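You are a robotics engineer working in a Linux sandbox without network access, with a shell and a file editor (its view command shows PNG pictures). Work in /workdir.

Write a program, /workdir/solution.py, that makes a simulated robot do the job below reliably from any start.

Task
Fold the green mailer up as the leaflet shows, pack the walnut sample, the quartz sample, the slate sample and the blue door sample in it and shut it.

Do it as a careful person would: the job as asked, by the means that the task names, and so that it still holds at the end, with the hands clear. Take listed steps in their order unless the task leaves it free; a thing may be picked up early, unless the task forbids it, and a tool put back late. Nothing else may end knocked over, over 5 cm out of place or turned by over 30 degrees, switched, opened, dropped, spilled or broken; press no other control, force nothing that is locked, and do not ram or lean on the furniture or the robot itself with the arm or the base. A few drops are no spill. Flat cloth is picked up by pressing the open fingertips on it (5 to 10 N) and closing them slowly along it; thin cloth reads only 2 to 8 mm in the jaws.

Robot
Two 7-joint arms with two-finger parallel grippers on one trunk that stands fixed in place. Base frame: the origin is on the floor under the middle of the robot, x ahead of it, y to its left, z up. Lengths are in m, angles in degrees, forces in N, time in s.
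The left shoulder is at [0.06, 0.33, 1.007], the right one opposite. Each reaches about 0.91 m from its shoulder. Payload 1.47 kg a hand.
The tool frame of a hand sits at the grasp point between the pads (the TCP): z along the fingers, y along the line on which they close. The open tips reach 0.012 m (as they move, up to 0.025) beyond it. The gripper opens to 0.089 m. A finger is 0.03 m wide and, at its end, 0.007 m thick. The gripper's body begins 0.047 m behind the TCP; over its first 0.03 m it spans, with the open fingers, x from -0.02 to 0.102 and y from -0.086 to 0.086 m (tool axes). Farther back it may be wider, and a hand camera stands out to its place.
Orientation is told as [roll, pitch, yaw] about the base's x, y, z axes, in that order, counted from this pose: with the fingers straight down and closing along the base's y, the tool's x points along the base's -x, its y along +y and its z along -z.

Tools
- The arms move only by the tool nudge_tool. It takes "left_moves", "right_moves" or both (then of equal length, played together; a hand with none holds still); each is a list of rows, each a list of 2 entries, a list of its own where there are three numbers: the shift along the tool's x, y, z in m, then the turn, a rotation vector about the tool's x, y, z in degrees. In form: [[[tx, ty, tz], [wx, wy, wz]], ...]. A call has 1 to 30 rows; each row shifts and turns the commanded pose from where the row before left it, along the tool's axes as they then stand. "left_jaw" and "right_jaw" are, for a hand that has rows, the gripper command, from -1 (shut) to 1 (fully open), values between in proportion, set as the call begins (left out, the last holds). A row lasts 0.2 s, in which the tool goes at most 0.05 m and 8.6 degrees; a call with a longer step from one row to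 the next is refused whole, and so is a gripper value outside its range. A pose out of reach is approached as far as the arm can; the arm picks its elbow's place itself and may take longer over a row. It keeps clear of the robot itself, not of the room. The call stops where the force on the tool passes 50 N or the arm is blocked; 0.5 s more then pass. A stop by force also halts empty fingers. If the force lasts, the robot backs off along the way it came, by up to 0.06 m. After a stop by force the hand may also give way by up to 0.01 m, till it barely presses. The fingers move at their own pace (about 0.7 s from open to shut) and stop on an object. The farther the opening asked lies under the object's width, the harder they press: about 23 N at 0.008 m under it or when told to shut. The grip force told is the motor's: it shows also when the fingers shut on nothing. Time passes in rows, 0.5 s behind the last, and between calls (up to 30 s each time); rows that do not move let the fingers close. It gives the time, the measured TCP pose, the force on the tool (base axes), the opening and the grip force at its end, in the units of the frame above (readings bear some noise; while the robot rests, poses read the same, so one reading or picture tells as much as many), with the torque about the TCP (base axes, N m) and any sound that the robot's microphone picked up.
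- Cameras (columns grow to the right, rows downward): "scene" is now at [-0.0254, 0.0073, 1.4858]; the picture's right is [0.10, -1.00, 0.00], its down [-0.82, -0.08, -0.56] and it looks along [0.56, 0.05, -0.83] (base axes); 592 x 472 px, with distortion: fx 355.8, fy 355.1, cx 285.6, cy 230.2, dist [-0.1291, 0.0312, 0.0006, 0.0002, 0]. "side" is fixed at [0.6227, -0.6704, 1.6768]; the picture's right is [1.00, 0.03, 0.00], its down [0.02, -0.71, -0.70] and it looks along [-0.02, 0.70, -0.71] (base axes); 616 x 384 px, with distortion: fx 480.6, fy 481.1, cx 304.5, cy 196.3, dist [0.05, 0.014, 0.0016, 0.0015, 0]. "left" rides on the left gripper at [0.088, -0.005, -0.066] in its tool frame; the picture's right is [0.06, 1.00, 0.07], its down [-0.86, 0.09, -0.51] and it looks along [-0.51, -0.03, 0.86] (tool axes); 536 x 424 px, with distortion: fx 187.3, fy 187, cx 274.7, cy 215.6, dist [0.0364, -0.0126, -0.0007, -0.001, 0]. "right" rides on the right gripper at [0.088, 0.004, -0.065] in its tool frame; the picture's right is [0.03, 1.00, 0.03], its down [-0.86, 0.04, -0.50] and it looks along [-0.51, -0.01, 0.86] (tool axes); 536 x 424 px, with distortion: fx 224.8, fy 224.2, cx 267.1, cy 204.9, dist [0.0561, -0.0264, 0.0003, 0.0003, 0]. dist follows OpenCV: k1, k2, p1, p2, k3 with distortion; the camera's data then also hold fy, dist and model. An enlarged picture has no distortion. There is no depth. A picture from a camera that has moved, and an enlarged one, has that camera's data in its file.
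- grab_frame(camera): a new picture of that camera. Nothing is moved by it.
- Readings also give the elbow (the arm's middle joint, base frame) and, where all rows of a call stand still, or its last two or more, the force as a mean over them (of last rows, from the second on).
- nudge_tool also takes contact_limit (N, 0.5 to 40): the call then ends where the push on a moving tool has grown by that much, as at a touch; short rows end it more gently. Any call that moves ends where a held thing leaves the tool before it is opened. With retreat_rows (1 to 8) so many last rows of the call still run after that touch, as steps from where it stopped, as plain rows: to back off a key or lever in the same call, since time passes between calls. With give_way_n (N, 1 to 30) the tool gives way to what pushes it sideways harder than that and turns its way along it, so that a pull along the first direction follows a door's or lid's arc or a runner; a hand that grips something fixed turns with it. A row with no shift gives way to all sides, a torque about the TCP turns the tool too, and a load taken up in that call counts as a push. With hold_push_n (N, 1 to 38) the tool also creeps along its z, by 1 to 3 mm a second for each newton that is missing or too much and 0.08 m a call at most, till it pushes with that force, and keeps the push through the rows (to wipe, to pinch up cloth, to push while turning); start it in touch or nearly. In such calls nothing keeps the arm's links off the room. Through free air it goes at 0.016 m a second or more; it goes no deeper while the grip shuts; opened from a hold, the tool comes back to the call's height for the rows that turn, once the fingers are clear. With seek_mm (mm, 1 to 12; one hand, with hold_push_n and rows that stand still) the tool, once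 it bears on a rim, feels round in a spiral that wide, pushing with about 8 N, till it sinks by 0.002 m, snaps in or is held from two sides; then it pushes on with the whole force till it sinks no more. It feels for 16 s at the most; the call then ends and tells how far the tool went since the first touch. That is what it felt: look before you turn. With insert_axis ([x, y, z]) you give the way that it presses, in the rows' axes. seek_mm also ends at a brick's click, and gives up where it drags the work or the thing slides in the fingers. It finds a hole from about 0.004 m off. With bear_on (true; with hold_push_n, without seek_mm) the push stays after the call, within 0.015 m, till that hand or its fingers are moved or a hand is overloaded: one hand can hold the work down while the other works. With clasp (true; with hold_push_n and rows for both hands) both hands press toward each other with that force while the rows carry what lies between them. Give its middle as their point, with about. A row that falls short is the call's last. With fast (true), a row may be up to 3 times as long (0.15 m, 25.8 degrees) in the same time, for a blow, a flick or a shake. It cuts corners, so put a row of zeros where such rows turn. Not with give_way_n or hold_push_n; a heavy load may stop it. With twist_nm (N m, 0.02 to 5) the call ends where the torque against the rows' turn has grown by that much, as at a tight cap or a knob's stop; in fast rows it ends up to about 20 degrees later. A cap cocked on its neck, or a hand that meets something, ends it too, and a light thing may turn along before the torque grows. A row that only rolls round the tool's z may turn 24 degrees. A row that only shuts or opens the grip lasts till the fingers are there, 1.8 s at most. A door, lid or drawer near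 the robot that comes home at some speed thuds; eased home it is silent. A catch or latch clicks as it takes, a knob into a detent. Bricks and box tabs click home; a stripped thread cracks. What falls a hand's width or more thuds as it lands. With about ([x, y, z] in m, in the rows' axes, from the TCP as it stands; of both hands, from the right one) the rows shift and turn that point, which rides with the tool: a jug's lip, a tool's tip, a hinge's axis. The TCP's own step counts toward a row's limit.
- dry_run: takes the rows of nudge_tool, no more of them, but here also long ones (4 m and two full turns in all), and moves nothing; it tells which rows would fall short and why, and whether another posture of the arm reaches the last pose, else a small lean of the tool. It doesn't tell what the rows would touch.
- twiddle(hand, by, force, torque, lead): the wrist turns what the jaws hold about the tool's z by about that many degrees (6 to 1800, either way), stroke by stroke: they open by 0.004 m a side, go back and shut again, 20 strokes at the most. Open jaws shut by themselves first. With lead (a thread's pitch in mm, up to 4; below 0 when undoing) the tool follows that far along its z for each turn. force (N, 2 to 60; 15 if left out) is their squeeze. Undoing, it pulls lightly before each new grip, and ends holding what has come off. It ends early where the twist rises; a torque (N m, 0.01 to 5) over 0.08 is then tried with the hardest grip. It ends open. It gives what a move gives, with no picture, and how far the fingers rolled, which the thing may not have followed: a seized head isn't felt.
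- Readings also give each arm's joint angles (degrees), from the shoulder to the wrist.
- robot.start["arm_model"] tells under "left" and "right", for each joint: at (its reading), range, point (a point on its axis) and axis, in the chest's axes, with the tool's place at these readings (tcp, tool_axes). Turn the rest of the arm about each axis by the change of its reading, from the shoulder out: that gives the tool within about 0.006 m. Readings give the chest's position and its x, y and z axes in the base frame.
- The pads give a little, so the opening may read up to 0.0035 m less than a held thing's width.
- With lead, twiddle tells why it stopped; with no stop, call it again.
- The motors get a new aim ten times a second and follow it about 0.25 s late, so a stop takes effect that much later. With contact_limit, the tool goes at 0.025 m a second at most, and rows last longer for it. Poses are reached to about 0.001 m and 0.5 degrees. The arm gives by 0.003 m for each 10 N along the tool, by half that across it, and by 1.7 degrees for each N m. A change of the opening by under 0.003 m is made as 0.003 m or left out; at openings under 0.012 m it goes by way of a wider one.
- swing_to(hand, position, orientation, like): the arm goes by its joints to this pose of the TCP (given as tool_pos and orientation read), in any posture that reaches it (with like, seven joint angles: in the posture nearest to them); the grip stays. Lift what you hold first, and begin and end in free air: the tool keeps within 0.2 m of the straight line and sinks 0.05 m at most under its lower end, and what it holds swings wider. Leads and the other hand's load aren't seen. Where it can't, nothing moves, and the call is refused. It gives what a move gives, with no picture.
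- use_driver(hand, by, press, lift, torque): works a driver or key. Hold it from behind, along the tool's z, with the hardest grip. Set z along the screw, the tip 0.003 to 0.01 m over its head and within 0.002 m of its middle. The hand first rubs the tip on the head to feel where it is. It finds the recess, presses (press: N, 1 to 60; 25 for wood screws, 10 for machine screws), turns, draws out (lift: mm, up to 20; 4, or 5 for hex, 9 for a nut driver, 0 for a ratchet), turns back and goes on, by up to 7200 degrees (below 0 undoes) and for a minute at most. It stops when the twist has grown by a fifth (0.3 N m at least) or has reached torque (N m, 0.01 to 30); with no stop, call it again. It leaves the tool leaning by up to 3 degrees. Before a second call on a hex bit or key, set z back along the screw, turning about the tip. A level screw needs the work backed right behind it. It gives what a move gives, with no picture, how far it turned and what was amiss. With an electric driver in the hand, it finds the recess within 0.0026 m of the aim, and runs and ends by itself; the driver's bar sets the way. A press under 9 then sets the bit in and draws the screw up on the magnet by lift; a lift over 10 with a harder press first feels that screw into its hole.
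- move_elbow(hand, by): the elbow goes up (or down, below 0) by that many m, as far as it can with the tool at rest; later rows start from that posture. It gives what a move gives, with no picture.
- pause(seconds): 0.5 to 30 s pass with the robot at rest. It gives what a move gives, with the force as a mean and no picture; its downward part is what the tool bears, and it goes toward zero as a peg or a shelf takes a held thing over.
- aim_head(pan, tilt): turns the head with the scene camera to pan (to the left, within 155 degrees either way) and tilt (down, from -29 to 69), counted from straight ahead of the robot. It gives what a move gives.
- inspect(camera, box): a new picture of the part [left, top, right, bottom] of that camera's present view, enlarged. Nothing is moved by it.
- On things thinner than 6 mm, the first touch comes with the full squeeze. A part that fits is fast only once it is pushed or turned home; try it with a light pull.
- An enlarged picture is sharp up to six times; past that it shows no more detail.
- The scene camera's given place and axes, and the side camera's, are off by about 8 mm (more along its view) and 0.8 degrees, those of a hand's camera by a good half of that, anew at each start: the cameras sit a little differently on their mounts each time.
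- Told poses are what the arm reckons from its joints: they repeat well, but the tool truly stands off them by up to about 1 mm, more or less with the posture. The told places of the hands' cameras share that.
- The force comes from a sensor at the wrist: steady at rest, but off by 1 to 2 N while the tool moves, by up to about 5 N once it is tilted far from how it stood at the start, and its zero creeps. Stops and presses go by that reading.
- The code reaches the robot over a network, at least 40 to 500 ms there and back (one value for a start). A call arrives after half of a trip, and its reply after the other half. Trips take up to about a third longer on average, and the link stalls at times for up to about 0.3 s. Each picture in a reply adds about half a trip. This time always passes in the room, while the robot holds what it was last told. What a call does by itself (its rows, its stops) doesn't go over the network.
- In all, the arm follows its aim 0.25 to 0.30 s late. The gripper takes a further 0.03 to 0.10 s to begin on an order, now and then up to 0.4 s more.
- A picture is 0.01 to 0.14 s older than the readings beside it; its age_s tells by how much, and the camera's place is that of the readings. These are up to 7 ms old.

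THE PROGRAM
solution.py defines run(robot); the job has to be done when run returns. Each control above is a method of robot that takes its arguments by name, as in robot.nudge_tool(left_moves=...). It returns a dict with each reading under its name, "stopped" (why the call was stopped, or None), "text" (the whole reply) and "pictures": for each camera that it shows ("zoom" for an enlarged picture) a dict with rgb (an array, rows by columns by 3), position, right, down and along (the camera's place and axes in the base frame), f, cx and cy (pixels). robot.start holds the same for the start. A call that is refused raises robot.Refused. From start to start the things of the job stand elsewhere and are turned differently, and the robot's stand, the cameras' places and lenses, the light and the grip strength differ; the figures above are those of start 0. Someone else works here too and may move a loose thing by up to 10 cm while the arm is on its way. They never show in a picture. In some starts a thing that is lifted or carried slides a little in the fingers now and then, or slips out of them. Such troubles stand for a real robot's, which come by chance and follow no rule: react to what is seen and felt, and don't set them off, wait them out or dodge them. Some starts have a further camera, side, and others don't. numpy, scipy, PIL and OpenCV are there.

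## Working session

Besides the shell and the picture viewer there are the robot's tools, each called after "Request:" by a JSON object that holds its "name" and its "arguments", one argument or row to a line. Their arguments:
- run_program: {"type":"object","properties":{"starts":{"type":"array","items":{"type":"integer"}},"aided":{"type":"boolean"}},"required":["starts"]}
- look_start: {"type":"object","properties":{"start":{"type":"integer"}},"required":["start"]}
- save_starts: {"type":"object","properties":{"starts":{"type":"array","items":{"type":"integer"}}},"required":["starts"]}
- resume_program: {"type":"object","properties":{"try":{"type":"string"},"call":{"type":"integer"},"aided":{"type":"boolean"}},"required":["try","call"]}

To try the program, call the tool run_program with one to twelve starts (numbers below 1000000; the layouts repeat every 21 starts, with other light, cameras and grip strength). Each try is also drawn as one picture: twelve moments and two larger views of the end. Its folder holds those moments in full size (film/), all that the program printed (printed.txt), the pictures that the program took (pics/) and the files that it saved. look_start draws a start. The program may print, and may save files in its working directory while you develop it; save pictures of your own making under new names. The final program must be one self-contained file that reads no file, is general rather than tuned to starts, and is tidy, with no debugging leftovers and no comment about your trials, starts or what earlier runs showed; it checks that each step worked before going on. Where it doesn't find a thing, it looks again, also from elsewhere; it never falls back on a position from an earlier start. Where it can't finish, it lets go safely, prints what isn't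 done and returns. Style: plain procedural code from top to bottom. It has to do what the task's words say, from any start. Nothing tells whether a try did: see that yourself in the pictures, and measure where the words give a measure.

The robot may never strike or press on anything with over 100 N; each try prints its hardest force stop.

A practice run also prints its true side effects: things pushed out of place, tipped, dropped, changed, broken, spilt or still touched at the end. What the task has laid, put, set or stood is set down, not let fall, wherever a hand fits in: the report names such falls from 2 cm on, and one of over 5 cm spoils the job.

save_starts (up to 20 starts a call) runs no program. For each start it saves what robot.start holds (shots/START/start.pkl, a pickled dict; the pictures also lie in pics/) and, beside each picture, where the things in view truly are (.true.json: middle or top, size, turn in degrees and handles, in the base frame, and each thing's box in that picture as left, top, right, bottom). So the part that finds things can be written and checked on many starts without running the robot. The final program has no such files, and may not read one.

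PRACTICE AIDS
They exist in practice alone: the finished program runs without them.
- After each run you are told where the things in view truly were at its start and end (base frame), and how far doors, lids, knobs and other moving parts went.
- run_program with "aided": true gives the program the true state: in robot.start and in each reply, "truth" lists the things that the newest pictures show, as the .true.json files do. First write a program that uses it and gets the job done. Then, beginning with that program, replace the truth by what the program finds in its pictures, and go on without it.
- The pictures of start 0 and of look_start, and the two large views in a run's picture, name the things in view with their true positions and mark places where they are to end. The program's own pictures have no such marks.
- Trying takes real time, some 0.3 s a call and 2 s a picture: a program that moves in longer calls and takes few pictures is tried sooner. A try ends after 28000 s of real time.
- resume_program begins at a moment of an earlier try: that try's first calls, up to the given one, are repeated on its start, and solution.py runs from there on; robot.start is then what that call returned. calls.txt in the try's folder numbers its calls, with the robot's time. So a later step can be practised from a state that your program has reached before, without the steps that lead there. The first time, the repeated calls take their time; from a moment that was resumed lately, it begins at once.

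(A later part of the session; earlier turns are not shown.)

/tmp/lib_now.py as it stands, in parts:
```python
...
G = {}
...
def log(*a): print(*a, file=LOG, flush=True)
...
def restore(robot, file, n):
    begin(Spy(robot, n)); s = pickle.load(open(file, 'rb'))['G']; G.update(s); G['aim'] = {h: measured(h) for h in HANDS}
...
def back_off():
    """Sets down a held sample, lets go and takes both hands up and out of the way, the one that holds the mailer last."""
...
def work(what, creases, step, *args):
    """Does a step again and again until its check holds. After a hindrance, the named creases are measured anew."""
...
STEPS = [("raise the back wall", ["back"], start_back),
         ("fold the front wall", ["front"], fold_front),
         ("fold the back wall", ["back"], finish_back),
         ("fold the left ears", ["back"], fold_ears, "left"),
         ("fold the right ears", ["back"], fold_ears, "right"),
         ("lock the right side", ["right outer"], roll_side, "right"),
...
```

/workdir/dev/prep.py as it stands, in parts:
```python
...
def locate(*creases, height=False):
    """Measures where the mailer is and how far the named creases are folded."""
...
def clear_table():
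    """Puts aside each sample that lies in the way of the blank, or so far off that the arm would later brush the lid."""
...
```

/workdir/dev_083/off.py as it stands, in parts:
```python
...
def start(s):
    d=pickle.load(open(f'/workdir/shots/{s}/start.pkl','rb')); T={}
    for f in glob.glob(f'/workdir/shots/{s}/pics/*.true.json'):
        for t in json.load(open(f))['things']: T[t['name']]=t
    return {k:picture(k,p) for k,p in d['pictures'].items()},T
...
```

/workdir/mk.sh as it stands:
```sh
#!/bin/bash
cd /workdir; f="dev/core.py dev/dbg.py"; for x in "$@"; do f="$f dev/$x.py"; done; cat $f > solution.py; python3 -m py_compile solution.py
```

Request:
{"name": "run_program", "arguments": {
  "starts": [527,528,533,538,540,541,543,546,547,548,549,559],
  "aided": true
}}

```text
start 527: the program ran to its end; ended at 1004 s after 438 calls; force stops 0; side effects: none; picture: runs/087_start527/film.png
truly, at the start (base frame, m): green mailer middle [0.56, -0.015, 0.737], turned -8.0 degrees; walnut sample middle [0.838, -0.192, 0.743], turned 51.0 degrees; green mailer inside top [0.56, -0.011, 0.738], turned -8.0 degrees; quartz sample middle [0.595, 0.378, 0.743], turned 135.0 degrees; slate sample middle [0.56, -0.297, 0.743], turned 52.0 degrees; blue door sample middle [0.524, 0.455, 0.743], turned 29.0 degrees; green mailer left front ear middle [0.432, -0.077, 0.737], turned to -0.0 degrees (shut 90.0, open 0.0); green mailer front wall middle [0.548, -0.094, 0.737], turned to 0.0 degrees (shut 90.0, open 0.0); green mailer left outer wall middle [0.433, 0.003, 0.737], turned to -0.0 degrees (shut 90.0, open 0.0); green mailer left lid wing middle [0.475, 0.158, 0.737], turned to 0.0 degrees (shut 90.0, open 0.0); green mailer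 left wall top middle [0.401, 0.008, 0.737], turned to -0.0 degrees (shut 90.0, open 0.0); green mailer left inner wall middle [0.37, 0.012, 0.737], turned to -0.0 degrees (shut 90.0, open 0.0); green mailer right front ear middle [0.665, -0.11, 0.737], turned to -0.0 degrees (shut 90.0, open 0.0); green mailer left back ear middle [0.455, 0.08, 0.737], turned to 0.0 degrees (shut 90.0, open 0.0); green mailer lid middle [0.582, 0.143, 0.737], turned to -0.0 degrees (shut 90.0, open 0.0); green mailer tuck flap middle [0.593, 0.217, 0.737], turned to -0.0 degrees (shut 90.0, open 0.0)
truly, at the end (base frame, m): green mailer middle [0.528, 0.017, 0.737], turned -87.0 degrees; walnut sample middle [0.556, -0.017, 0.746], turned 94.0 degrees; green mailer inside top [0.532, 0.017, 0.738], turned -87.0 degrees; quartz sample middle [0.511, -0.019, 0.746], turned -87.0 degrees; blue door sample middle [0.507, 0.051, 0.746], turned -87.0 degrees
truly, parts that move: green mailer left front ear turns from 90 (shut) to 0 (open) degrees: -0 at the start, -30.1 to 145.2 on the way, 89.4 at the end; green mailer front wall turns from 90 (shut) to 0 (open) degrees: 0 at the start, -2.5 to 147.6 on the way, 89.3 at the end; green mailer left outer wall turns from 90 (shut) to 0 (open) degrees: -0 at the start, -0 to 90.5 on the way, 89.5 at the end; green mailer left lid wing turns from 90 (shut) to 0 (open) degrees: 0 at the start, 0 to 158 on the way, 93 at the end; green mailer left wall top turns from 90 (shut) to 0 (open) degrees: -0 at the start, -0 to 99.6 on the way, 93.9 at the end; green mailer left inner wall turns from 90 (shut) to 0 (open) degrees: -0 at the start, -0 to 109.5 on the way, 85.4 at the end; green mailer right front ear turns from 90 (shut) to 0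 (open) degrees: -0 at the start, -30.1 to 145.5 on the way, 89.4 at the end; green mailer left back ear turns from 90 (shut) to 0 (open) degrees: 0 at the start, -21.7 to 144.1 on the way, 89.5 at the end
The mailer is folded, packed and shut.

start 528: the program ran to its end; ended at 999 s after 428 calls; force stops 0; side effects: none; picture: runs/087_start528/film.png
truly, at the start (base frame, m): green mailer middle [0.6, -0.101, 0.738], turned -63.0 degrees; walnut sample middle [0.882, 0.095, 0.745], turned 22.0 degrees; green mailer inside top [0.604, -0.1, 0.74], turned -63.0 degrees; quartz sample middle [0.753, 0.177, 0.745], turned -92.0 degrees; slate sample middle [0.443, -0.364, 0.745], turned -12.0 degrees; blue door sample middle [0.452, -0.493, 0.745], turned 38.0 degrees; green mailer right front ear middle [0.583, -0.242, 0.738], turned to -0.0 degrees (shut 90.0, open 0.0); green mailer right inner wall middle [0.687, -0.272, 0.738], turned to -0.0 degrees (shut 90.0, open 0.0); green mailer right wall top middle [0.673, -0.244, 0.738], turned to -0.0 degrees (shut 90.0, open 0.0); green mailer right outer wall middle [0.658, -0.215, 0.738], turned to -0.0 degrees (shut 90.0, open 0.0); green mailer front wall middle [0.529, -0.138, 0.738], turned to 0.0 degrees (shut 90.0, open 0.0); green mailer right back ear middle [0.724, -0.17, 0.738], turned to 0.0 degrees (shut 90.0, open 0.0); green mailer left front ear middle [0.477, -0.033, 0.738], turned to -0.0 degrees (shut 90.0, open 0.0); green mailer back wall middle [0.672, -0.065, 0.738], turned to -0.0 degrees (shut 90.0, open 0.0)
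truly, at the end (base frame, m): green mailer middle [0.577, -0.044, 0.738], turned -91.0 degrees; walnut sample middle [0.555, -0.081, 0.748], turned -91.0 degrees; green mailer inside top [0.581, -0.044, 0.74], turned -91.0 degrees; quartz sample middle [0.603, -0.081, 0.748], turned -92.0 degrees; slate sample middle [0.604, -0.011, 0.748], turned 88.0 degrees; blue door sample middle [0.556, -0.01, 0.748], turned -91.0 degrees
truly, parts that move: green mailer right front ear turns from 90 (shut) to 0 (open) degrees: -0 at the start, -24.5 to 144.1 on the way, 89.4 at the end; green mailer right inner wall turns from 90 (shut) to 0 (open) degrees: -0 at the start, -0 to 108.3 on the way, 85.3 at the end; green mailer right wall top turns from 90 (shut) to 0 (open) degrees: -0 at the start, -0 to 94.1 on the way, 94 at the end; green mailer right outer wall turns from 90 (shut) to 0 (open) degrees: -0 at the start, -0 to 91.2 on the way, 89.5 at the end; green mailer front wall turns from 90 (shut) to 0 (open) degrees: 0 at the start, -2.7 to 145.3 on the way, 89.3 at the end; green mailer right back ear turns from 90 (shut) to 0 (open) degrees: 0 at the start, -23.7 to 141.6 on the way, 89.5 at the end; green mailer left front ear turns from 90 (shut) to 0 (open) degrees: -0 at the start, -24.5 to 147.5 on the way, 89.4 at the end; green mailer back wall turns from 90 (shut) to 0 (open) degrees: -0 at the start, -0.2 to 146.6 on the way, 91.2 at the end
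The mailer is folded, packed and shut.

start 533: the program ran to its end; ended at 1113 s after 509 calls; force stops 0; side effects: none; picture: runs/087_start533/film.png
truly, at the start (base frame, m): green mailer middle [0.58, -0.156, 0.749], turned 89.0 degrees; walnut sample middle [0.553, -0.402, 0.756], turned 164.0 degrees; green mailer inside top [0.576, -0.156, 0.751], turned 89.0 degrees; quartz sample middle [0.779, 0.012, 0.756], turned 54.0 degrees; slate sample middle [0.623, 0.154, 0.756], turned -24.0 degrees; blue door sample middle [0.428, -0.337, 0.756], turned 89.0 degrees; green mailer right back ear middle [0.502, -0.038, 0.749], turned to 0.0 degrees (shut 90.0, open 0.0); green mailer right lid wing middle [0.421, -0.046, 0.749], turned to 0.0 degrees (shut 90.0, open 0.0); green mailer right inner wall middle [0.582, 0.035, 0.749], turned to 0.0 degrees (shut 90.0, open 0.0); green mailer right wall top middle [0.582, 0.003, 0.749], turned to -0.0 degrees (shut 90.0, open 0.0); green mailer right outer wall middle [0.581, -0.029, 0.749], turned to -0.0 degrees (shut 90.0, open 0.0); green mailer left lid wing middle [0.418, -0.262, 0.749], turned to 0.0 degrees (shut 90.0, open 0.0); green mailer left back ear middle [0.499, -0.273, 0.749], turned to 0.0 degrees (shut 90.0, open 0.0); green mailer lid middle [0.42, -0.154, 0.749], turned to -0.0 degrees (shut 90.0, open 0.0); green mailer tuck flap middle [0.345, -0.153, 0.749], turned to -0.0 degrees (shut 90.0, open 0.0); green mailer back wall middle [0.499, -0.155, 0.749], turned to -0.0 degrees (shut 90.0, open 0.0)
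truly, at the end (base frame, m): green mailer middle [0.56, -0.022, 0.749], turned -91.0 degrees; walnut sample middle [0.539, 0.012, 0.759], turned -91.0 degrees; green mailer inside top [0.564, -0.022, 0.751], turned -91.0 degrees; quartz sample middle [0.538, -0.059, 0.759], turned -91.0 degrees; slate sample middle [0.587, -0.061, 0.759], turned -90.0 degrees; blue door sample middle [0.586, 0.012, 0.759], turned -91.0 degrees
truly, parts that move: green mailer right back ear turns from 90 (shut) to 0 (open) degrees: 0 at the start, -22 to 142.3 on the way, 89.5 at the end; green mailer right lid wing turns from 90 (shut) to 0 (open) degrees: 0 at the start, 0 to 150.7 on the way, 88.9 at the end; green mailer right inner wall turns from 90 (shut) to 0 (open) degrees: 0 at the start, 0 to 109.4 on the way, 85.4 at the end; green mailer right wall top turns from 90 (shut) to 0 (open) degrees: -0 at the start, -0 to 94.1 on the way, 93.9 at the end; green mailer right outer wall turns from 90 (shut) to 0 (open) degrees: -0 at the start, -0 to 91.1 on the way, 89.5 at the end; green mailer left lid wing turns from 90 (shut) to 0 (open) degrees: 0 at the start, 0 to 153.9 on the way, 90.9 at the end; green mailer left back ear turns from 90 (shut) to 0 (open) degrees: 0 at the start, -22 to 142.8 on the way, 89.5 at the end; green mailer lid turns from 90 (shut) to 0 (open) degrees: -0 at the start, -7 to 91.5 on the way, 91.5 at the end
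The mailer is folded, packed and shut.

start 538: the program ran to its end; ended at 1079 s after 492 calls; force stops 0; side effects: none; picture: runs/087_start538/film.png
truly, at the start (base frame, m): green mailer middle [0.575, 0.228, 0.737], turned 98.0 degrees; walnut sample middle [0.755, -0.049, 0.743], turned 48.0 degrees; green mailer inside top [0.571, 0.228, 0.738], turned 98.0 degrees; quartz sample middle [0.577, 0.503, 0.743], turned 12.0 degrees; slate sample middle [0.45, 0.521, 0.743], turned -23.0 degrees; blue door sample middle [0.827, 0.033, 0.743], turned 110.0 degrees; green mailer left lid wing middle [0.432, 0.099, 0.737], turned to 0.0 degrees (shut 90.0, open 0.0); green mailer left back ear middle [0.513, 0.101, 0.737], turned to 0.0 degrees (shut 90.0, open 0.0); green mailer left inner wall middle [0.602, 0.039, 0.737], turned to -0.0 degrees (shut 90.0, open 0.0); green mailer right inner wall middle [0.547, 0.418, 0.737], turned to -0.0 degrees (shut 90.0, open 0.0); green mailer left wall top middle [0.597, 0.07, 0.737], turned to -0.0 degrees (shut 90.0, open 0.0); green mailer right wall top middle [0.552, 0.387, 0.737], turned to -0.0 degrees (shut 90.0, open 0.0); green mailer right back ear middle [0.48, 0.333, 0.737], turned to 0.0 degrees (shut 90.0, open 0.0); green mailer right lid wing middle [0.401, 0.313, 0.737], turned to 0.0 degrees (shut 90.0, open 0.0); green mailer left outer wall middle [0.593, 0.102, 0.737], turned to -0.0 degrees (shut 90.0, open 0.0); green mailer right outer wall middle [0.556, 0.355, 0.737], turned to -0.0 degrees (shut 90.0, open 0.0)
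truly, at the end (base frame, m): green mailer middle [0.582, 0.025, 0.737], turned -92.0 degrees; walnut sample middle [0.606, -0.014, 0.746], turned 89.0 degrees; green mailer inside top [0.586, 0.025, 0.738], turned -92.0 degrees; quartz sample middle [0.561, -0.009, 0.746], turned -92.0 degrees; slate sample middle [0.564, 0.062, 0.746], turned 87.0 degrees; blue door sample middle [0.61, 0.06, 0.746], turned 89.0 degrees
truly, parts that move: green mailer left lid wing turns from 90 (shut) to 0 (open) degrees: 0 at the start, 0 to 150.7 on the way, 88.9 at the end; green mailer left back ear turns from 90 (shut) to 0 (open) degrees: 0 at the start, -21.9 to 142 on the way, 89.5 at the end; green mailer left inner wall turns from 90 (shut) to 0 (open) degrees: -0 at the start, -0 to 108.9 on the way, 85.4 at the end; green mailer right inner wall turns from 90 (shut) to 0 (open) degrees: -0 at the start, -0 to 109.3 on the way, 85.4 at the end; green mailer left wall top turns from 90 (shut) to 0 (open) degrees: -0 at the start, -0 to 99.8 on the way, 93.9 at the end; green mailer right wall top turns from 90 (shut) to 0 (open) degrees: -0 at the start, -0 to 94.1 on the way, 93.9 at the end; green mailer right back ear turns from 90 (shut) to 0 (open) degrees: 0 at the start, -21.9 to 141.4 on the way, 89.5 at the end; green mailer right lid wing turns from 90 (shut) to 0 (open) degrees: 0 at the start, 0 to 151 on the way, 88.9 at the end
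The mailer is folded, packed and shut.

start 540: the program ran to its end; ended at 1048 s after 457 calls; force stops 0; side effects: none; picture: runs/087_start540/film.png
truly, at the start (base frame, m): green mailer middle [0.539, 0.171, 0.736], turned -92.0 degrees; walnut sample middle [0.72, -0.092, 0.743], turned -120.0 degrees; green mailer inside top [0.543, 0.171, 0.738], turned -92.0 degrees; quartz sample middle [0.576, 0.484, 0.743], turned -173.0 degrees; slate sample middle [0.369, 0.389, 0.743], turned -170.0 degrees; blue door sample middle [0.811, -0.029, 0.743], turned -64.0 degrees; green mailer left front ear middle [0.464, 0.291, 0.736], turned to -0.0 degrees (shut 90.0, open 0.0); green mailer left wall top middle [0.545, 0.33, 0.736], turned to -0.0 degrees (shut 90.0, open 0.0); green mailer left outer wall middle [0.544, 0.298, 0.736], turned to -0.0 degrees (shut 90.0, open 0.0); green mailer left inner wall middle [0.546, 0.362, 0.736], turned to -0.0 degrees (shut 90.0, open 0.0); green mailer front wall middle [0.459, 0.174, 0.736], turned to 0.0 degrees (shut 90.0, open 0.0); green mailer left back ear middle [0.623, 0.285, 0.736], turned to 0.0 degrees (shut 90.0, open 0.0); green mailer back wall middle [0.62, 0.168, 0.736], turned to -0.0 degrees (shut 90.0, open 0.0); green mailer right front ear middle [0.456, 0.056, 0.736], turned to -0.0 degrees (shut 90.0, open 0.0); green mailer left lid wing middle [0.703, 0.273, 0.736], turned to 0.0 degrees (shut 90.0, open 0.0); green mailer right outer wall middle [0.534, 0.043, 0.736], turned to -0.0 degrees (shut 90.0, open 0.0)
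truly, at the end (base frame, m): green mailer middle [0.522, 0.034, 0.736], turned -92.0 degrees; walnut sample middle [0.547, -0.004, 0.746], turned -91.0 degrees; green mailer inside top [0.526, 0.034, 0.738], turned -92.0 degrees; quartz sample middle [0.502, 0.071, 0.746], turned 88.0 degrees; slate sample middle [0.548, 0.07, 0.746], turned 89.0 degrees; blue door sample middle [0.498, 0.0, 0.746], turned 88.0 degrees
truly, parts that move: green mailer left front ear turns from 90 (shut) to 0 (open) degrees: -0 at the start, -27.9 to 145 on the way, 89.4 at the end; green mailer left wall top turns from 90 (shut) to 0 (open) degrees: -0 at the start, -0 to 99.7 on the way, 94.1 at the end; green mailer left outer wall turns from 90 (shut) to 0 (open) degrees: -0 at the start, -0 to 90.5 on the way, 89.5 at the end; green mailer left inner wall turns from 90 (shut) to 0 (open) degrees: -0 at the start, -0 to 108.7 on the way, 85.2 at the end; green mailer front wall turns from 90 (shut) to 0 (open) degrees: 0 at the start, -2.5 to 146.7 on the way, 89.5 at the end; green mailer left back ear turns from 90 (shut) to 0 (open) degrees: 0 at the start, -24.9 to 142.3 on the way, 89.5 at the end; green mailer back wall turns from 90 (shut) to 0 (open) degrees: -0 at the start, -0.1 to 147 on the way, 91 at the end; green mailer right front ear turns from 90 (shut) to 0 (open) degrees: -0 at the start, -27.9 to 146.6 on the way, 89.4 at the end
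The mailer is folded, packed and shut.

start 541: the program ran to its end; ended at 1024 s after 437 calls; force stops 0; side effects: none; picture: runs/087_start541/film.png
truly, at the start (base frame, m): green mailer middle [0.553, -0.045, 0.745], turned -48.0 degrees; walnut sample middle [0.505, -0.335, 0.752], turned 152.0 degrees; green mailer inside top [0.556, -0.043, 0.747], turned -48.0 degrees; quartz sample middle [0.369, -0.394, 0.752], turned -100.0 degrees; slate sample middle [0.537, 0.306, 0.752], turned 90.0 degrees; blue door sample middle [0.789, 0.205, 0.752], turned 70.0 degrees; green mailer left inner wall middle [0.425, 0.097, 0.745], turned to -0.0 degrees (shut 90.0, open 0.0); green mailer left wall top middle [0.446, 0.073, 0.745], turned to -0.0 degrees (shut 90.0, open 0.0); green mailer left outer wall middle [0.468, 0.049, 0.745], turned to -0.0 degrees (shut 90.0, open 0.0); green mailer left back ear middle [0.533, 0.095, 0.745], turned to 0.0 degrees (shut 90.0, open 0.0); green mailer left front ear middle [0.416, -0.011, 0.745], turned to -0.0 degrees (shut 90.0, open 0.0); green mailer left lid wing middle [0.599, 0.142, 0.745], turned to 0.0 degrees (shut 90.0, open 0.0); green mailer back wall middle [0.613, 0.009, 0.745], turned to -0.0 degrees (shut 90.0, open 0.0); green mailer front wall middle [0.494, -0.099, 0.745], turned to 0.0 degrees (shut 90.0, open 0.0); green mailer lid middle [0.672, 0.062, 0.745], turned to -0.0 degrees (shut 90.0, open 0.0); green mailer tuck flap middle [0.727, 0.112, 0.745], turned to -0.0 degrees (shut 90.0, open 0.0)
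truly, at the end (base frame, m): green mailer middle [0.528, -0.015, 0.745], turned -93.0 degrees; walnut sample middle [0.505, -0.051, 0.755], turned -93.0 degrees; green mailer inside top [0.532, -0.015, 0.747], turned -93.0 degrees; quartz sample middle [0.509, 0.019, 0.755], turned 87.0 degrees; slate sample middle [0.552, -0.053, 0.755], turned -93.0 degrees; blue door sample middle [0.553, 0.018, 0.755], turned 87.0 degrees
truly, parts that move: green mailer left inner wall turns from 90 (shut) to 0 (open) degrees: -0 at the start, -0 to 108.5 on the way, 85.3 at the end; green mailer left wall top turns from 90 (shut) to 0 (open) degrees: -0 at the start, -0 to 99.8 on the way, 94 at the end; green mailer left outer wall turns from 90 (shut) to 0 (open) degrees: -0 at the start, -0 to 90.5 on the way, 89.5 at the end; green mailer left back ear turns from 90 (shut) to 0 (open) degrees: 0 at the start, -21.9 to 145.3 on the way, 89.5 at the end; green mailer left front ear turns from 90 (shut) to 0 (open) degrees: -0 at the start, -31.1 to 145.6 on the way, 89.4 at the end; green mailer left lid wing turns from 90 (shut) to 0 (open) degrees: 0 at the start, 0 to 153 on the way, 90.4 at the end; green mailer back wall turns from 90 (shut) to 0 (open) degrees: -0 at the start, -0.1 to 145.9 on the way, 91.1 at the end; green mailer front wall turns from 90 (shut) to 0 (open) degrees: 0 at the start, -2.7 to 147.8 on the way, 89.4 at the end
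The mailer is folded, packed and shut.

start 543: the program ran to its end; ended at 1042 s after 477 calls; force stops 0; side effects: none; picture: runs/087_start543/film.png
truly, at the start (base frame, m): green mailer middle [0.494, 0.154, 0.733], turned 154.0 degrees; walnut sample middle [0.803, -0.185, 0.74], turned -122.0 degrees; green mailer inside top [0.492, 0.15, 0.735], turned 154.0 degrees; quartz sample middle [0.549, -0.275, 0.74], turned -91.0 degrees; slate sample middle [0.398, 0.38, 0.74], turned -65.0 degrees; blue door sample middle [0.59, 0.38, 0.74], turned 71.0 degrees; green mailer tuck flap middle [0.393, -0.058, 0.733], turned to -0.0 degrees (shut 90.0, open 0.0); green mailer left lid wing middle [0.523, -0.037, 0.733], turned to 0.0 degrees (shut 90.0, open 0.0); green mailer lid middle [0.425, 0.01, 0.733], turned to -0.0 degrees (shut 90.0, open 0.0); green mailer left back ear middle [0.566, 0.032, 0.733], turned to 0.0 degrees (shut 90.0, open 0.0); green mailer right front ear middle [0.422, 0.276, 0.733], turned to -0.0 degrees (shut 90.0, open 0.0); green mailer back wall middle [0.459, 0.081, 0.733], turned to -0.0 degrees (shut 90.0, open 0.0); green mailer right outer wall middle [0.379, 0.209, 0.733], turned to -0.0 degrees (shut 90.0, open 0.0); green mailer front wall middle [0.528, 0.226, 0.733], turned to 0.0 degrees (shut 90.0, open 0.0); green mailer right wall top middle [0.35, 0.223, 0.733], turned to -0.0 degrees (shut 90.0, open 0.0); green mailer right lid wing middle [0.327, 0.056, 0.733], turned to 0.0 degrees (shut 90.0, open 0.0)
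truly, at the end (base frame, m): green mailer middle [0.536, -0.006, 0.733], turned -92.0 degrees; walnut sample middle [0.564, 0.027, 0.743], turned -92.0 degrees; green mailer inside top [0.54, -0.006, 0.735], turned -92.0 degrees; quartz sample middle [0.561, -0.044, 0.743], turned 88.0 degrees; slate sample middle [0.517, 0.029, 0.743], turned 88.0 degrees; blue door sample middle [0.515, -0.043, 0.743], turned -92.0 degrees
truly, parts that move: green mailer tuck flap turns from 90 (shut) to 0 (open) degrees: -0 at the start, -2 to 117.4 on the way, 88.1 at the end; green mailer left lid wing turns from 90 (shut) to 0 (open) degrees: 0 at the start, 0 to 152 on the way, 89.6 at the end; green mailer lid turns from 90 (shut) to 0 (open) degrees: -0 at the start, -7.1 to 91.5 on the way, 91.5 at the end; green mailer left back ear turns from 90 (shut) to 0 (open) degrees: 0 at the start, -22.9 to 141.8 on the way, 89.5 at the end; green mailer right front ear turns from 90 (shut) to 0 (open) degrees: -0 at the start, -28.7 to 145.2 on the way, 89.4 at the end; green mailer back wall turns from 90 (shut) to 0 (open) degrees: -0 at the start, -0 to 146.3 on the way, 91.2 at the end; green mailer right outer wall turns from 90 (shut) to 0 (open) degrees: -0 at the start, -0 to 91.2 on the way, 89.5 at the end; green mailer front wall turns from 90 (shut) to 0 (open) degrees: 0 at the start, -2.2 to 147.3 on the way, 89.3 at the end
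The mailer is folded, packed and shut.

start 546: the program ran to its end; ended at 1132 s after 496 calls; force stops 0; side effects: none; picture: runs/087_start546/film.png
truly, at the start (base frame, m): green mailer middle [0.51, 0.157, 0.74], turned -84.0 degrees; walnut sample middle [0.625, 0.413, 0.746], turned -129.0 degrees; green mailer inside top [0.514, 0.157, 0.741], turned -84.0 degrees; quartz sample middle [0.732, -0.159, 0.746], turned -62.0 degrees; slate sample middle [0.794, -0.055, 0.746], turned 124.0 degrees; blue door sample middle [0.599, 0.499, 0.746], turned 50.0 degrees; green mailer right inner wall middle [0.529, -0.034, 0.74], turned to 0.0 degrees (shut 90.0, open 0.0); green mailer right wall top middle [0.526, -0.002, 0.74], turned to -0.0 degrees (shut 90.0, open 0.0); green mailer right outer wall middle [0.523, 0.03, 0.74], turned to -0.0 degrees (shut 90.0, open 0.0); green mailer right front ear middle [0.443, 0.032, 0.74], turned to -0.0 degrees (shut 90.0, open 0.0); green mailer right back ear middle [0.6, 0.048, 0.74], turned to 0.0 degrees (shut 90.0, open 0.0); green mailer left front ear middle [0.42, 0.266, 0.74], turned to -0.0 degrees (shut 90.0, open 0.0); green mailer right lid wing middle [0.68, 0.065, 0.74], turned to 0.0 degrees (shut 90.0, open 0.0); green mailer left outer wall middle [0.497, 0.284, 0.74], turned to -0.0 degrees (shut 90.0, open 0.0); green mailer left wall top middle [0.494, 0.316, 0.74], turned to -0.0 degrees (shut 90.0, open 0.0); green mailer left inner wall middle [0.491, 0.347, 0.74], turned to 0.0 degrees (shut 90.0, open 0.0)
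truly, at the end (base frame, m): green mailer middle [0.581, 0.034, 0.74], turned -89.0 degrees; walnut sample middle [0.608, 0.071, 0.749], turned 91.0 degrees; green mailer inside top [0.585, 0.034, 0.741], turned -89.0 degrees; quartz sample middle [0.606, -0.002, 0.749], turned -88.0 degrees; slate sample middle [0.562, -0.002, 0.749], turned -89.0 degrees; blue door sample middle [0.559, 0.069, 0.749], turned 91.0 degrees
truly, parts that move: green mailer right inner wall turns from 90 (shut) to 0 (open) degrees: 0 at the start, 0 to 108.7 on the way, 85.4 at the end; green mailer right wall top turns from 90 (shut) to 0 (open) degrees: -0 at the start, -0 to 97.5 on the way, 93.9 at the end; green mailer right outer wall turns from 90 (shut) to 0 (open) degrees: -0 at the start, -0 to 91 on the way, 89.5 at the end; green mailer right front ear turns from 90 (shut) to 0 (open) degrees: -0 at the start, -27.5 to 147.1 on the way, 89.4 at the end; green mailer right back ear turns from 90 (shut) to 0 (open) degrees: 0 at the start, -22.7 to 142.5 on the way, 89.5 at the end; green mailer left front ear turns from 90 (shut) to 0 (open) degrees: -0 at the start, -27.5 to 143.9 on the way, 89.4 at the end; green mailer right lid wing turns from 90 (shut) to 0 (open) degrees: 0 at the start, 0 to 148.7 on the way, 88.9 at the end; green mailer left outer wall turns from 90 (shut) to 0 (open) degrees: -0 at the start, -0 to 90.5 on the way, 89.5 at the end
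The mailer is folded, packed and shut.

start 547: the program ran to its end; ended at 1107 s after 447 calls; force stops 0; side effects: none; picture: runs/087_start547/film.png
truly, at the start (base frame, m): green mailer middle [0.645, 0.284, 0.746], turned 23.0 degrees; walnut sample middle [0.662, -0.016, 0.753], turned -150.0 degrees; green mailer inside top [0.644, 0.288, 0.748], turned 23.0 degrees; quartz sample middle [0.433, 0.505, 0.753], turned 84.0 degrees; slate sample middle [0.682, 0.618, 0.753], turned 174.0 degrees; blue door sample middle [0.773, -0.107, 0.753], turned 28.0 degrees; green mailer left lid wing middle [0.483, 0.389, 0.746], turned to 0.0 degrees (shut 90.0, open 0.0); green mailer tuck flap middle [0.553, 0.5, 0.746], turned to -0.0 degrees (shut 90.0, open 0.0); green mailer lid middle [0.583, 0.431, 0.746], turned to -0.0 degrees (shut 90.0, open 0.0); green mailer left back ear middle [0.506, 0.311, 0.746], turned to 0.0 degrees (shut 90.0, open 0.0); green mailer left front ear middle [0.569, 0.165, 0.746], turned to -0.0 degrees (shut 90.0, open 0.0); green mailer back wall middle [0.614, 0.358, 0.746], turned to -0.0 degrees (shut 90.0, open 0.0); green mailer left inner wall middle [0.469, 0.209, 0.746], turned to -0.0 degrees (shut 90.0, open 0.0); green mailer left wall top middle [0.498, 0.221, 0.746], turned to -0.0 degrees (shut 90.0, open 0.0); green mailer left outer wall middle [0.528, 0.234, 0.746], turned to -0.0 degrees (shut 90.0, open 0.0); green mailer right lid wing middle [0.682, 0.474, 0.746], turned to 0.0 degrees (shut 90.0, open 0.0)
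truly, at the end (base frame, m): green mailer middle [0.584, 0.043, 0.746], turned -90.0 degrees; walnut sample middle [0.61, 0.078, 0.756], turned -91.0 degrees; green mailer inside top [0.588, 0.042, 0.748], turned -90.0 degrees; quartz sample middle [0.563, 0.006, 0.756], turned -90.0 degrees; slate sample middle [0.565, 0.078, 0.756], turned -90.0 degrees; blue door sample middle [0.609, 0.008, 0.756], turned 90.0 degrees
truly, parts that move: green mailer left lid wing turns from 90 (shut) to 0 (open) degrees: 0 at the start, 0 to 156.6 on the way, 92.2 at the end; green mailer tuck flap turns from 90 (shut) to 0 (open) degrees: -0 at the start, -0.8 to 119.7 on the way, 88 at the end; green mailer lid turns from 90 (shut) to 0 (open) degrees: -0 at the start, -6.4 to 91.5 on the way, 91.5 at the end; green mailer left back ear turns from 90 (shut) to 0 (open) degrees: 0 at the start, -24.3 to 144.1 on the way, 89.4 at the end; green mailer left front ear turns from 90 (shut) to 0 (open) degrees: -0 at the start, -27.7 to 146.6 on the way, 89.4 at the end; green mailer back wall turns from 90 (shut) to 0 (open) degrees: -0 at the start, -0.1 to 146.8 on the way, 90.9 at the end; green mailer left inner wall turns from 90 (shut) to 0 (open) degrees: -0 at the start, -0 to 108.1 on the way, 85.3 at the end; green mailer left wall top turns from 90 (shut) to 0 (open) degrees: -0 at the start, -0 to 99.6 on the way, 94 at the end
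The mailer is folded, packed and shut.

start 548: the program ran to its end; ended at 965 s after 438 calls; force stops 0; side effects: none; picture: runs/087_start548/film.png
truly, at the start (base frame, m): green mailer middle [0.56, -0.015, 0.734], turned -8.0 degrees; walnut sample middle [0.838, -0.192, 0.741], turned 51.0 degrees; green mailer inside top [0.56, -0.011, 0.736], turned -8.0 degrees; quartz sample middle [0.595, 0.378, 0.741], turned 135.0 degrees; slate sample middle [0.56, -0.297, 0.741], turned 52.0 degrees; blue door sample middle [0.524, 0.455, 0.741], turned 29.0 degrees; green mailer left front ear middle [0.432, -0.077, 0.734], turned to -0.0 degrees (shut 90.0, open 0.0); green mailer front wall middle [0.548, -0.094, 0.734], turned to 0.0 degrees (shut 90.0, open 0.0); green mailer left lid wing middle [0.475, 0.158, 0.734], turned to 0.0 degrees (shut 90.0, open 0.0); green mailer left outer wall middle [0.433, 0.003, 0.734], turned to -0.0 degrees (shut 90.0, open 0.0); green mailer left wall top middle [0.401, 0.008, 0.734], turned to -0.0 degrees (shut 90.0, open 0.0); green mailer left back ear middle [0.455, 0.08, 0.734], turned to 0.0 degrees (shut 90.0, open 0.0); green mailer left inner wall middle [0.37, 0.012, 0.734], turned to -0.0 degrees (shut 90.0, open 0.0); green mailer tuck flap middle [0.593, 0.217, 0.734], turned to -0.0 degrees (shut 90.0, open 0.0); green mailer lid middle [0.582, 0.143, 0.734], turned to -0.0 degrees (shut 90.0, open 0.0); green mailer right front ear middle [0.665, -0.11, 0.734], turned to -0.0 degrees (shut 90.0, open 0.0)
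truly, at the end (base frame, m): green mailer middle [0.52, 0.014, 0.734], turned -92.0 degrees; walnut sample middle [0.546, -0.024, 0.744], turned 88.0 degrees; green mailer inside top [0.524, 0.014, 0.736], turned -92.0 degrees; quartz sample middle [0.497, -0.02, 0.744], turned -92.0 degrees; slate sample middle [0.547, 0.048, 0.744], turned -92.0 degrees; blue door sample middle [0.501, 0.051, 0.744], turned -92.0 degrees
truly, parts that move: green mailer left front ear turns from 90 (shut) to 0 (open) degrees: -0 at the start, -27.9 to 145.7 on the way, 89.4 at the end; green mailer front wall turns from 90 (shut) to 0 (open) degrees: 0 at the start, -2.3 to 147 on the way, 89.3 at the end; green mailer left lid wing turns from 90 (shut) to 0 (open) degrees: 0 at the start, 0 to 156.5 on the way, 92.2 at the end; green mailer left outer wall turns from 90 (shut) to 0 (open) degrees: -0 at the start, -0 to 90.5 on the way, 89.5 at the end; green mailer left wall top turns from 90 (shut) to 0 (open) degrees: -0 at the start, -0 to 99.8 on the way, 94 at the end; green mailer left back ear turns from 90 (shut) to 0 (open) degrees: 0 at the start, -24.1 to 144.9 on the way, 89.5 at the end; green mailer left inner wall turns from 90 (shut) to 0 (open) degrees: -0 at the start, -0 to 108.7 on the way, 85.2 at the end; green mailer tuck flap turns from 90 (shut) to 0 (open) degrees: -0 at the start, -1.7 to 117.2 on the way, 88 at the end
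The mailer is folded, packed and shut.

start 549: the program ran to its end; ended at 1041 s after 457 calls; force stops 0; side effects: none; picture: runs/087_start549/film.png
truly, at the start (base frame, m): green mailer middle [0.6, -0.101, 0.74], turned -63.0 degrees; walnut sample middle [0.882, 0.095, 0.746], turned 22.0 degrees; green mailer inside top [0.604, -0.1, 0.741], turned -63.0 degrees; quartz sample middle [0.753, 0.177, 0.746], turned -92.0 degrees; slate sample middle [0.443, -0.364, 0.746], turned -12.0 degrees; blue door sample middle [0.452, -0.493, 0.746], turned 38.0 degrees; green mailer right front ear middle [0.583, -0.242, 0.74], turned to -0.0 degrees (shut 90.0, open 0.0); green mailer front wall middle [0.529, -0.138, 0.74], turned to 0.0 degrees (shut 90.0, open 0.0); green mailer right wall top middle [0.673, -0.244, 0.74], turned to -0.0 degrees (shut 90.0, open 0.0); green mailer right outer wall middle [0.658, -0.215, 0.74], turned to -0.0 degrees (shut 90.0, open 0.0); green mailer right inner wall middle [0.687, -0.272, 0.74], turned to -0.0 degrees (shut 90.0, open 0.0); green mailer right back ear middle [0.724, -0.17, 0.74], turned to 0.0 degrees (shut 90.0, open 0.0); green mailer left inner wall middle [0.514, 0.069, 0.74], turned to -0.0 degrees (shut 90.0, open 0.0); green mailer left wall top middle [0.528, 0.041, 0.74], turned to -0.0 degrees (shut 90.0, open 0.0); green mailer left front ear middle [0.477, -0.033, 0.74], turned to -0.0 degrees (shut 90.0, open 0.0); green mailer left outer wall middle [0.543, 0.012, 0.74], turned to -0.0 degrees (shut 90.0, open 0.0)
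truly, at the end (base frame, m): green mailer middle [0.575, -0.041, 0.74], turned -88.0 degrees; walnut sample middle [0.555, -0.078, 0.749], turned -88.0 degrees; green mailer inside top [0.579, -0.041, 0.741], turned -88.0 degrees; quartz sample middle [0.603, -0.078, 0.749], turned 94.0 degrees; slate sample middle [0.598, -0.006, 0.749], turned 92.0 degrees; blue door sample middle [0.553, -0.007, 0.749], turned -88.0 degrees
truly, parts that move: green mailer right front ear turns from 90 (shut) to 0 (open) degrees: -0 at the start, -25.1 to 147.1 on the way, 89.4 at the end; green mailer front wall turns from 90 (shut) to 0 (open) degrees: 0 at the start, -2.6 to 145.5 on the way, 89.3 at the end; green mailer right wall top turns from 90 (shut) to 0 (open) degrees: -0 at the start, -0.1 to 97.9 on the way, 94 at the end; green mailer right outer wall turns from 90 (shut) to 0 (open) degrees: -0 at the start, -0 to 91.1 on the way, 89.5 at the end; green mailer right inner wall turns from 90 (shut) to 0 (open) degrees: -0 at the start, -0.1 to 108.6 on the way, 85.3 at the end; green mailer right back ear turns from 90 (shut) to 0 (open) degrees: 0 at the start, -22.6 to 142.8 on the way, 89.5 at the end; green mailer left inner wall turns from 90 (shut) to 0 (open) degrees: -0 at the start, -0 to 109.4 on the way, 85.3 at the end; green mailer left wall top turns from 90 (shut) to 0 (open) degrees: -0 at the start, -0 to 99.1 on the way, 94 at the end
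The mailer is folded, packed and shut.

start 559: the program ran to its end; ended at 1105 s after 512 calls; force stops 0; side effects: none; picture: runs/087_start559/film.png
truly, at the start (base frame, m): green mailer middle [0.575, 0.228, 0.749], turned 98.0 degrees; walnut sample middle [0.755, -0.049, 0.755], turned 48.0 degrees; green mailer inside top [0.571, 0.228, 0.75], turned 98.0 degrees; quartz sample middle [0.578, 0.502, 0.755], turned 12.0 degrees; slate sample middle [0.45, 0.521, 0.755], turned -23.0 degrees; blue door sample middle [0.827, 0.033, 0.755], turned 110.0 degrees; green mailer right inner wall middle [0.547, 0.418, 0.749], turned to -0.0 degrees (shut 90.0, open 0.0); green mailer right back ear middle [0.48, 0.333, 0.749], turned to 0.0 degrees (shut 90.0, open 0.0); green mailer right wall top middle [0.552, 0.386, 0.749], turned to -0.0 degrees (shut 90.0, open 0.0); green mailer right lid wing middle [0.401, 0.313, 0.749], turned to 0.0 degrees (shut 90.0, open 0.0); green mailer right outer wall middle [0.557, 0.354, 0.749], turned to -0.0 degrees (shut 90.0, open 0.0); green mailer right front ear middle [0.636, 0.356, 0.749], turned to -0.0 degrees (shut 90.0, open 0.0); green mailer back wall middle [0.495, 0.217, 0.749], turned to -0.0 degrees (shut 90.0, open 0.0); green mailer lid middle [0.417, 0.206, 0.749], turned to -0.0 degrees (shut 90.0, open 0.0); green mailer tuck flap middle [0.342, 0.195, 0.749], turned to -0.0 degrees (shut 90.0, open 0.0)
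truly, at the end (base frame, m): green mailer middle [0.589, 0.023, 0.749], turned -92.0 degrees; walnut sample middle [0.612, -0.013, 0.758], turned 88.0 degrees; green mailer inside top [0.593, 0.023, 0.75], turned -92.0 degrees; quartz sample middle [0.569, -0.013, 0.758], turned -92.0 degrees; slate sample middle [0.571, 0.058, 0.758], turned 87.0 degrees; blue door sample middle [0.617, 0.056, 0.758], turned 88.0 degrees
truly, parts that move: green mailer right inner wall turns from 90 (shut) to 0 (open) degrees: -0 at the start, -0 to 108.7 on the way, 85.5 at the end; green mailer right back ear turns from 90 (shut) to 0 (open) degrees: 0 at the start, -24 to 142.3 on the way, 89.4 at the end; green mailer right wall top turns from 90 (shut) to 0 (open) degrees: -0 at the start, -0 to 93.9 on the way, 93.8 at the end; green mailer right lid wing turns from 90 (shut) to 0 (open) degrees: 0 at the start, 0 to 147.5 on the way, 88.9 at the end; green mailer right outer wall turns from 90 (shut) to 0 (open) degrees: -0 at the start, -0 to 91.1 on the way, 89.5 at the end; green mailer right front ear turns from 90 (shut) to 0 (open) degrees: -0 at the start, -27.7 to 145.9 on the way, 89.4 at the end; green mailer back wall turns from 90 (shut) to 0 (open) degrees: -0 at the start, -0 to 146.7 on the way, 91 at the end; green mailer lid turns from 90 (shut) to 0 (open) degrees: -0 at the start, -6.7 to 91.5 on the way, 91.5 at the end
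The mailer is folded, packed and shut.
```

```bash
cd /workdir; ./sm 087 | cut -c1-230; grep -H "touch\|drawn" runs/087*/log.txt | cut -c1-200; grep inside runs/087_start527/log.txt | tail -1 | cut -c1-250
```

```text
##### 087_start527
park park park rbwall@105 ffwall@123 fbwall@139 flears@165 frears@183 lrside@201 click llside@228 click psamp@252 ftuck@362 flwing@378 frwing@390 slid@402 
   [420 nudge_tool] stopped in row 1 (left hand): the held thing left the tool
   DONE 1003.5
##### 087_start528
park park rbwall@87 ffwall@105 fbwall@121 flears@147 frears@174 lrside@192 click llside@219 click psamp@243 ftuck@352 flwing@368 frwing@380 slid@392 
   [410 nudge_tool] stopped in row 1 (right hand): the held thing left the tool
   DONE 999.3
##### 087_start533
park park park rbwall@155 ffwall@173 fbwall@189 untangle flears@216 untangle frears@244 lrside@262 click llside@289 click psamp@313 ftuck@433 flwing@449 frwing@461 slid@473 
   [491 nudge_tool] stopped in row 1 (right hand): the held thing left the tool
   DONE 1113.0
##### 087_start538
park park park rbwall@151 ffwall@169 fbwall@185 flears@211 frears@238 lrside@256 click llside@283 click psamp@307 ftuck@416 flwing@432 frwing@444 slid@456 
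   [474 nudge_tool] stopped in row 1 (left hand): the held thing left the tool
   DONE 1079.4
##### 087_start540
park park park rbwall@113 ffwall@131 fbwall@147 flears@173 frears@191 lrside@209 click llside@236 click psamp@260 ftuck@381 flwing@397 frwing@409 slid@421 
   [436 nudge_tool] stopped in row 1 (left hand): the held thing left the tool
   DONE 1047.8
##### 087_start541
park park rbwall@88 ffwall@106 fbwall@122 flears@148 untangle frears@167 lrside@185 click llside@212 click psamp@236 park ftuck@361 flwing@377 frwing@389 slid@401 
   [419 nudge_tool] stopped in row 1 (right hand): the held thing left the tool
   DONE 1024.2
##### 087_start543
park park park rbwall@145 ffwall@163 fbwall@179 flears@205 frears@223 lrside@241 click llside@268 click psamp@292 ftuck@401 flwing@417 frwing@429 slid@441 
   [459 nudge_tool] stopped in row 1 (right hand): the held thing left the tool
   DONE 1042.3
##### 087_start546
park park park rbwall@126 ffwall@144 fbwall@160 flears@186 frears@213 lrside@231 click llside@258 click psamp@282 
   [363 nudge_tool] stopped in row 8 (left hand): the held thing left the tool
   [376 nudge_tool] stopped in row 6 (left hand): the held thing left the tool
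 ftuck@420 flwing@436 frwing@448 slid@460 
   [478 nudge_tool] stopped in row 1 (left hand): the held thing left the tool
   DONE 1132.2
##### 087_start547
park park rbwall@106 ffwall@124 fbwall@140 untangle flears@167 frears@194 lrside@212 click llside@239 click psamp@263 ftuck@372 flwing@388 frwing@400 slid@412 
   [431 nudge_tool] stopped in row 3 (left hand): the held thing left the tool
   DONE 1106.4
##### 087_start548
park park park rbwall@105 ffwall@123 fbwall@139 flears@165 frears@183 lrside@201 click llside@228 click psamp@252 ftuck@362 flwing@378 frwing@390 slid@402 
   [418 nudge_tool] stopped in row 1 (left hand): the held thing left the tool
   DONE 964.8
##### 087_start549
park park park rbwall@101 ffwall@119 fbwall@135 flears@161 frears@188 lrside@206 click llside@233 click psamp@257 
   [271 nudge_tool] stopped in row 8 (left hand): the held thing left the tool
 ftuck@381 flwing@397 frwing@409 slid@421 
   [439 nudge_tool] stopped in row 1 (right hand): the held thing left the tool
   DONE 1041.0
##### 087_start559
park park rbwall@170 ffwall@188 fbwall@204 untangle flears@231 frears@258 lrside@276 click llside@303 click psamp@327 ftuck@436 flwing@452 frwing@464 slid@476 
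   [494 nudge_tool] stopped in row 1 (left hand): the held thing left the tool
   DONE 1104.7
inside [(np.float64(0.91), '-35,-19,3', 16), (np.float64(0.91), '34,-18,3', 16), (np.float64(0.87), '-37,27,3', 16), (np.float64(0.87), '34,27,3', 16), (np.float64(0.85), '26,-18,19', 16), (np.float64(0.8), '-35,-19,19', 16)] 4
```

```bash
cd /workdir && ls runs/087_start528/*table.pkl && cat > dev/z6.py <<'E'

def run(robot):
    try:
        if robot.start["time_s"] > 400:
            restore(robot, '/workdir/runs/087_start527/0252_state.pkl', 298)
            G["packed"] = []
            locate()
            work(*STEPS[7])
        else:
            restore(robot, '/workdir/runs/085_start528/0058_state.pkl', 53)
            clear_table()
    except Exception:
        log(traceback.format_exc())
    back_off()
E
./mk.sh model see prep fold main z6
```

```text
runs/087_start528/0021_table.pkl
```

Request:
{"name": "resume_program", "arguments": {
  "try": "084_start528",
  "call": 53,
  "aided": true
}}

```text
start 528: the program ran to its end; ended at 147 s after 17 calls; force stops 0; side effects: none; picture: runs/088_start528/film.png
truly, at the start (base frame, m): green mailer middle [0.6, -0.101, 0.738], turned -63.0 degrees; walnut sample middle [0.882, 0.095, 0.745], turned 22.0 degrees; green mailer inside top [0.604, -0.1, 0.74], turned -63.0 degrees; quartz sample middle [0.753, 0.177, 0.745], turned -92.0 degrees; slate sample middle [0.443, -0.364, 0.745], turned -12.0 degrees; blue door sample middle [0.452, -0.493, 0.745], turned 38.0 degrees; green mailer right front ear middle [0.583, -0.242, 0.738], turned to -0.0 degrees (shut 90.0, open 0.0); green mailer right inner wall middle [0.687, -0.272, 0.738], turned to -0.0 degrees (shut 90.0,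 open 0.0); green mailer right wall top middle [0.673, -0.244, 0.738], turned to -0.0 degrees (shut 90.0, open 0.0); green mailer right outer wall middle [0.658, -0.215, 0.738], turned to -0.0 degrees (shut 90.0, open 0.0); green mailer front wall middle [0.529, -0.138, 0.738], turned to 0.0 degrees (shut 90.0, open 0.0); green mailer right back ear middle [0.724, -0.17, 0.738], turned to 0.0 degrees (shut 90.0, open 0.0); green mailer left front ear middle [0.477, -0.033, 0.738], turned to -0.0 degrees (shut 90.0, open 0.0); green mailer back wall middle [0.672, -0.065, 0.738], turned to -0.0 degrees (shut 90.0, open 0.0)
truly, at the end (base frame, m): green mailer middle [0.601, -0.101, 0.738], turned -63.0 degrees; walnut sample middle [0.931, 0.011, 0.745], turned 20.0 degrees; green mailer inside top [0.604, -0.099, 0.74], turned -63.0 degrees; quartz sample middle [0.744, 0.263, 0.745], turned -53.0 degrees; slate sample middle [0.443, -0.364, 0.745], turned -12.0 degrees; blue door sample middle [0.452, -0.493, 0.745], turned 38.0 degrees
truly, parts that move: green mailer right front ear turns from 90 (shut) to 0 (open) degrees: -0 at the start, -0 to -0 on the way, 0 at the end; green mailer right inner wall turns from 90 (shut) to 0 (open) degrees: -0 at the start, -0 to -0 on the way, -0 at the end; green mailer right wall top turns from 90 (shut) to 0 (open) degrees: -0 at the start, -0 to -0 on the way, -0 at the end; green mailer right outer wall turns from 90 (shut) to 0 (open) degrees: -0 at the start, -0 to -0 on the way, 0 at the end; green mailer front wall turns from 90 (shut) to 0 (open) degrees: 0 at the start, 0 to 0 on the way, 0 at the end; green mailer right back ear turns from 90 (shut) to 0 (open) degrees: 0 at the start, 0 to 0 on the way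, 0 at the end; green mailer left front ear turns from 90 (shut) to 0 (open) degrees: -0 at the start, -0 to -0 on the way, 0 at the end; green mailer back wall turns from 90 (shut) to 0 (open) degrees: -0 at the start, -0 to -0 on the way, -0 at the end
```

Request:
{"name": "resume_program", "arguments": {
  "try": "084_start527",
  "call": 298,
  "aided": true
}}

```text
start 527: the program ran to its end; ended at 934 s after 106 calls; force stops 0; side effects: none; picture: runs/089_start527/film.png
truly, at the start (base frame, m): green mailer middle [0.56, -0.015, 0.737], turned -8.0 degrees; walnut sample middle [0.838, -0.192, 0.743], turned 51.0 degrees; green mailer inside top [0.56, -0.011, 0.738], turned -8.0 degrees; quartz sample middle [0.595, 0.378, 0.743], turned 135.0 degrees; slate sample middle [0.56, -0.297, 0.743], turned 52.0 degrees; blue door sample middle [0.524, 0.455, 0.743], turned 29.0 degrees; green mailer left front ear middle [0.432, -0.077, 0.737], turned to -0.0 degrees (shut 90.0, open 0.0); green mailer front wall middle [0.548, -0.094, 0.737], turned to 0.0 degrees (shut 90.0, open 0.0); green mailer left outer wall middle [0.433, 0.003, 0.737], turned to -0.0 degrees (shut 90.0, open 0.0); green mailer left lid wing middle [0.475, 0.158, 0.737], turned to 0.0 degrees (shut 90.0, open 0.0); green mailer left wall top middle [0.401, 0.008, 0.737], turned to -0.0 degrees (shut 90.0, open 0.0); green mailer left inner wall middle [0.37, 0.012, 0.737], turned to -0.0 degrees (shut 90.0, open 0.0); green mailer right front ear middle [0.665, -0.11, 0.737], turned to -0.0 degrees (shut 90.0, open 0.0); green mailer left back ear middle [0.455, 0.08, 0.737], turned to 0.0 degrees (shut 90.0, open 0.0); green mailer lid middle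 [0.582, 0.143, 0.737], turned to -0.0 degrees (shut 90.0, open 0.0); green mailer tuck flap middle [0.593, 0.217, 0.737], turned to -0.0 degrees (shut 90.0, open 0.0)
truly, at the end (base frame, m): green mailer middle [0.524, 0.018, 0.737], turned -89.0 degrees; walnut sample middle [0.506, -0.017, 0.746], turned 92.0 degrees; green mailer inside top [0.528, 0.018, 0.738], turned -89.0 degrees; quartz sample middle [0.552, 0.053, 0.746], turned -89.0 degrees; slate sample middle [0.553, -0.017, 0.746], turned -88.0 degrees; blue door sample middle [0.506, 0.052, 0.746], turned -89.0 degrees
truly, parts that move: green mailer left front ear turns from 90 (shut) to 0 (open) degrees: -0 at the start, -30 to 146.3 on the way, 89.4 at the end; green mailer front wall turns from 90 (shut) to 0 (open) degrees: 0 at the start, -2.4 to 147.5 on the way, 89.9 at the end; green mailer left outer wall turns from 90 (shut) to 0 (open) degrees: -0 at the start, -0 to 90.5 on the way, 89.5 at the end; green mailer left lid wing turns from 90 (shut) to 0 (open) degrees: 0 at the start, 0 to 0.9 on the way, 0.8 at the end; green mailer left wall top turns from 90 (shut) to 0 (open) degrees: -0 at the start, -0 to 98.4 on the way, 94.1 at the end; green mailer left inner wall turns from 90 (shut) to 0 (open) degrees: -0 at the start, -0 to 109.4 on the way, 85.2 at the end; green mailer right front ear turns from 90 (shut) to 0 (open) degrees: -0 at the start, -30 to 143.9 on the way, 89.4 at the end; green mailer left back ear turns from 90 (shut) to 0 (open) degrees: 0 at the start, -21.9 to 143.6 on the way, 89.4 at the end
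```

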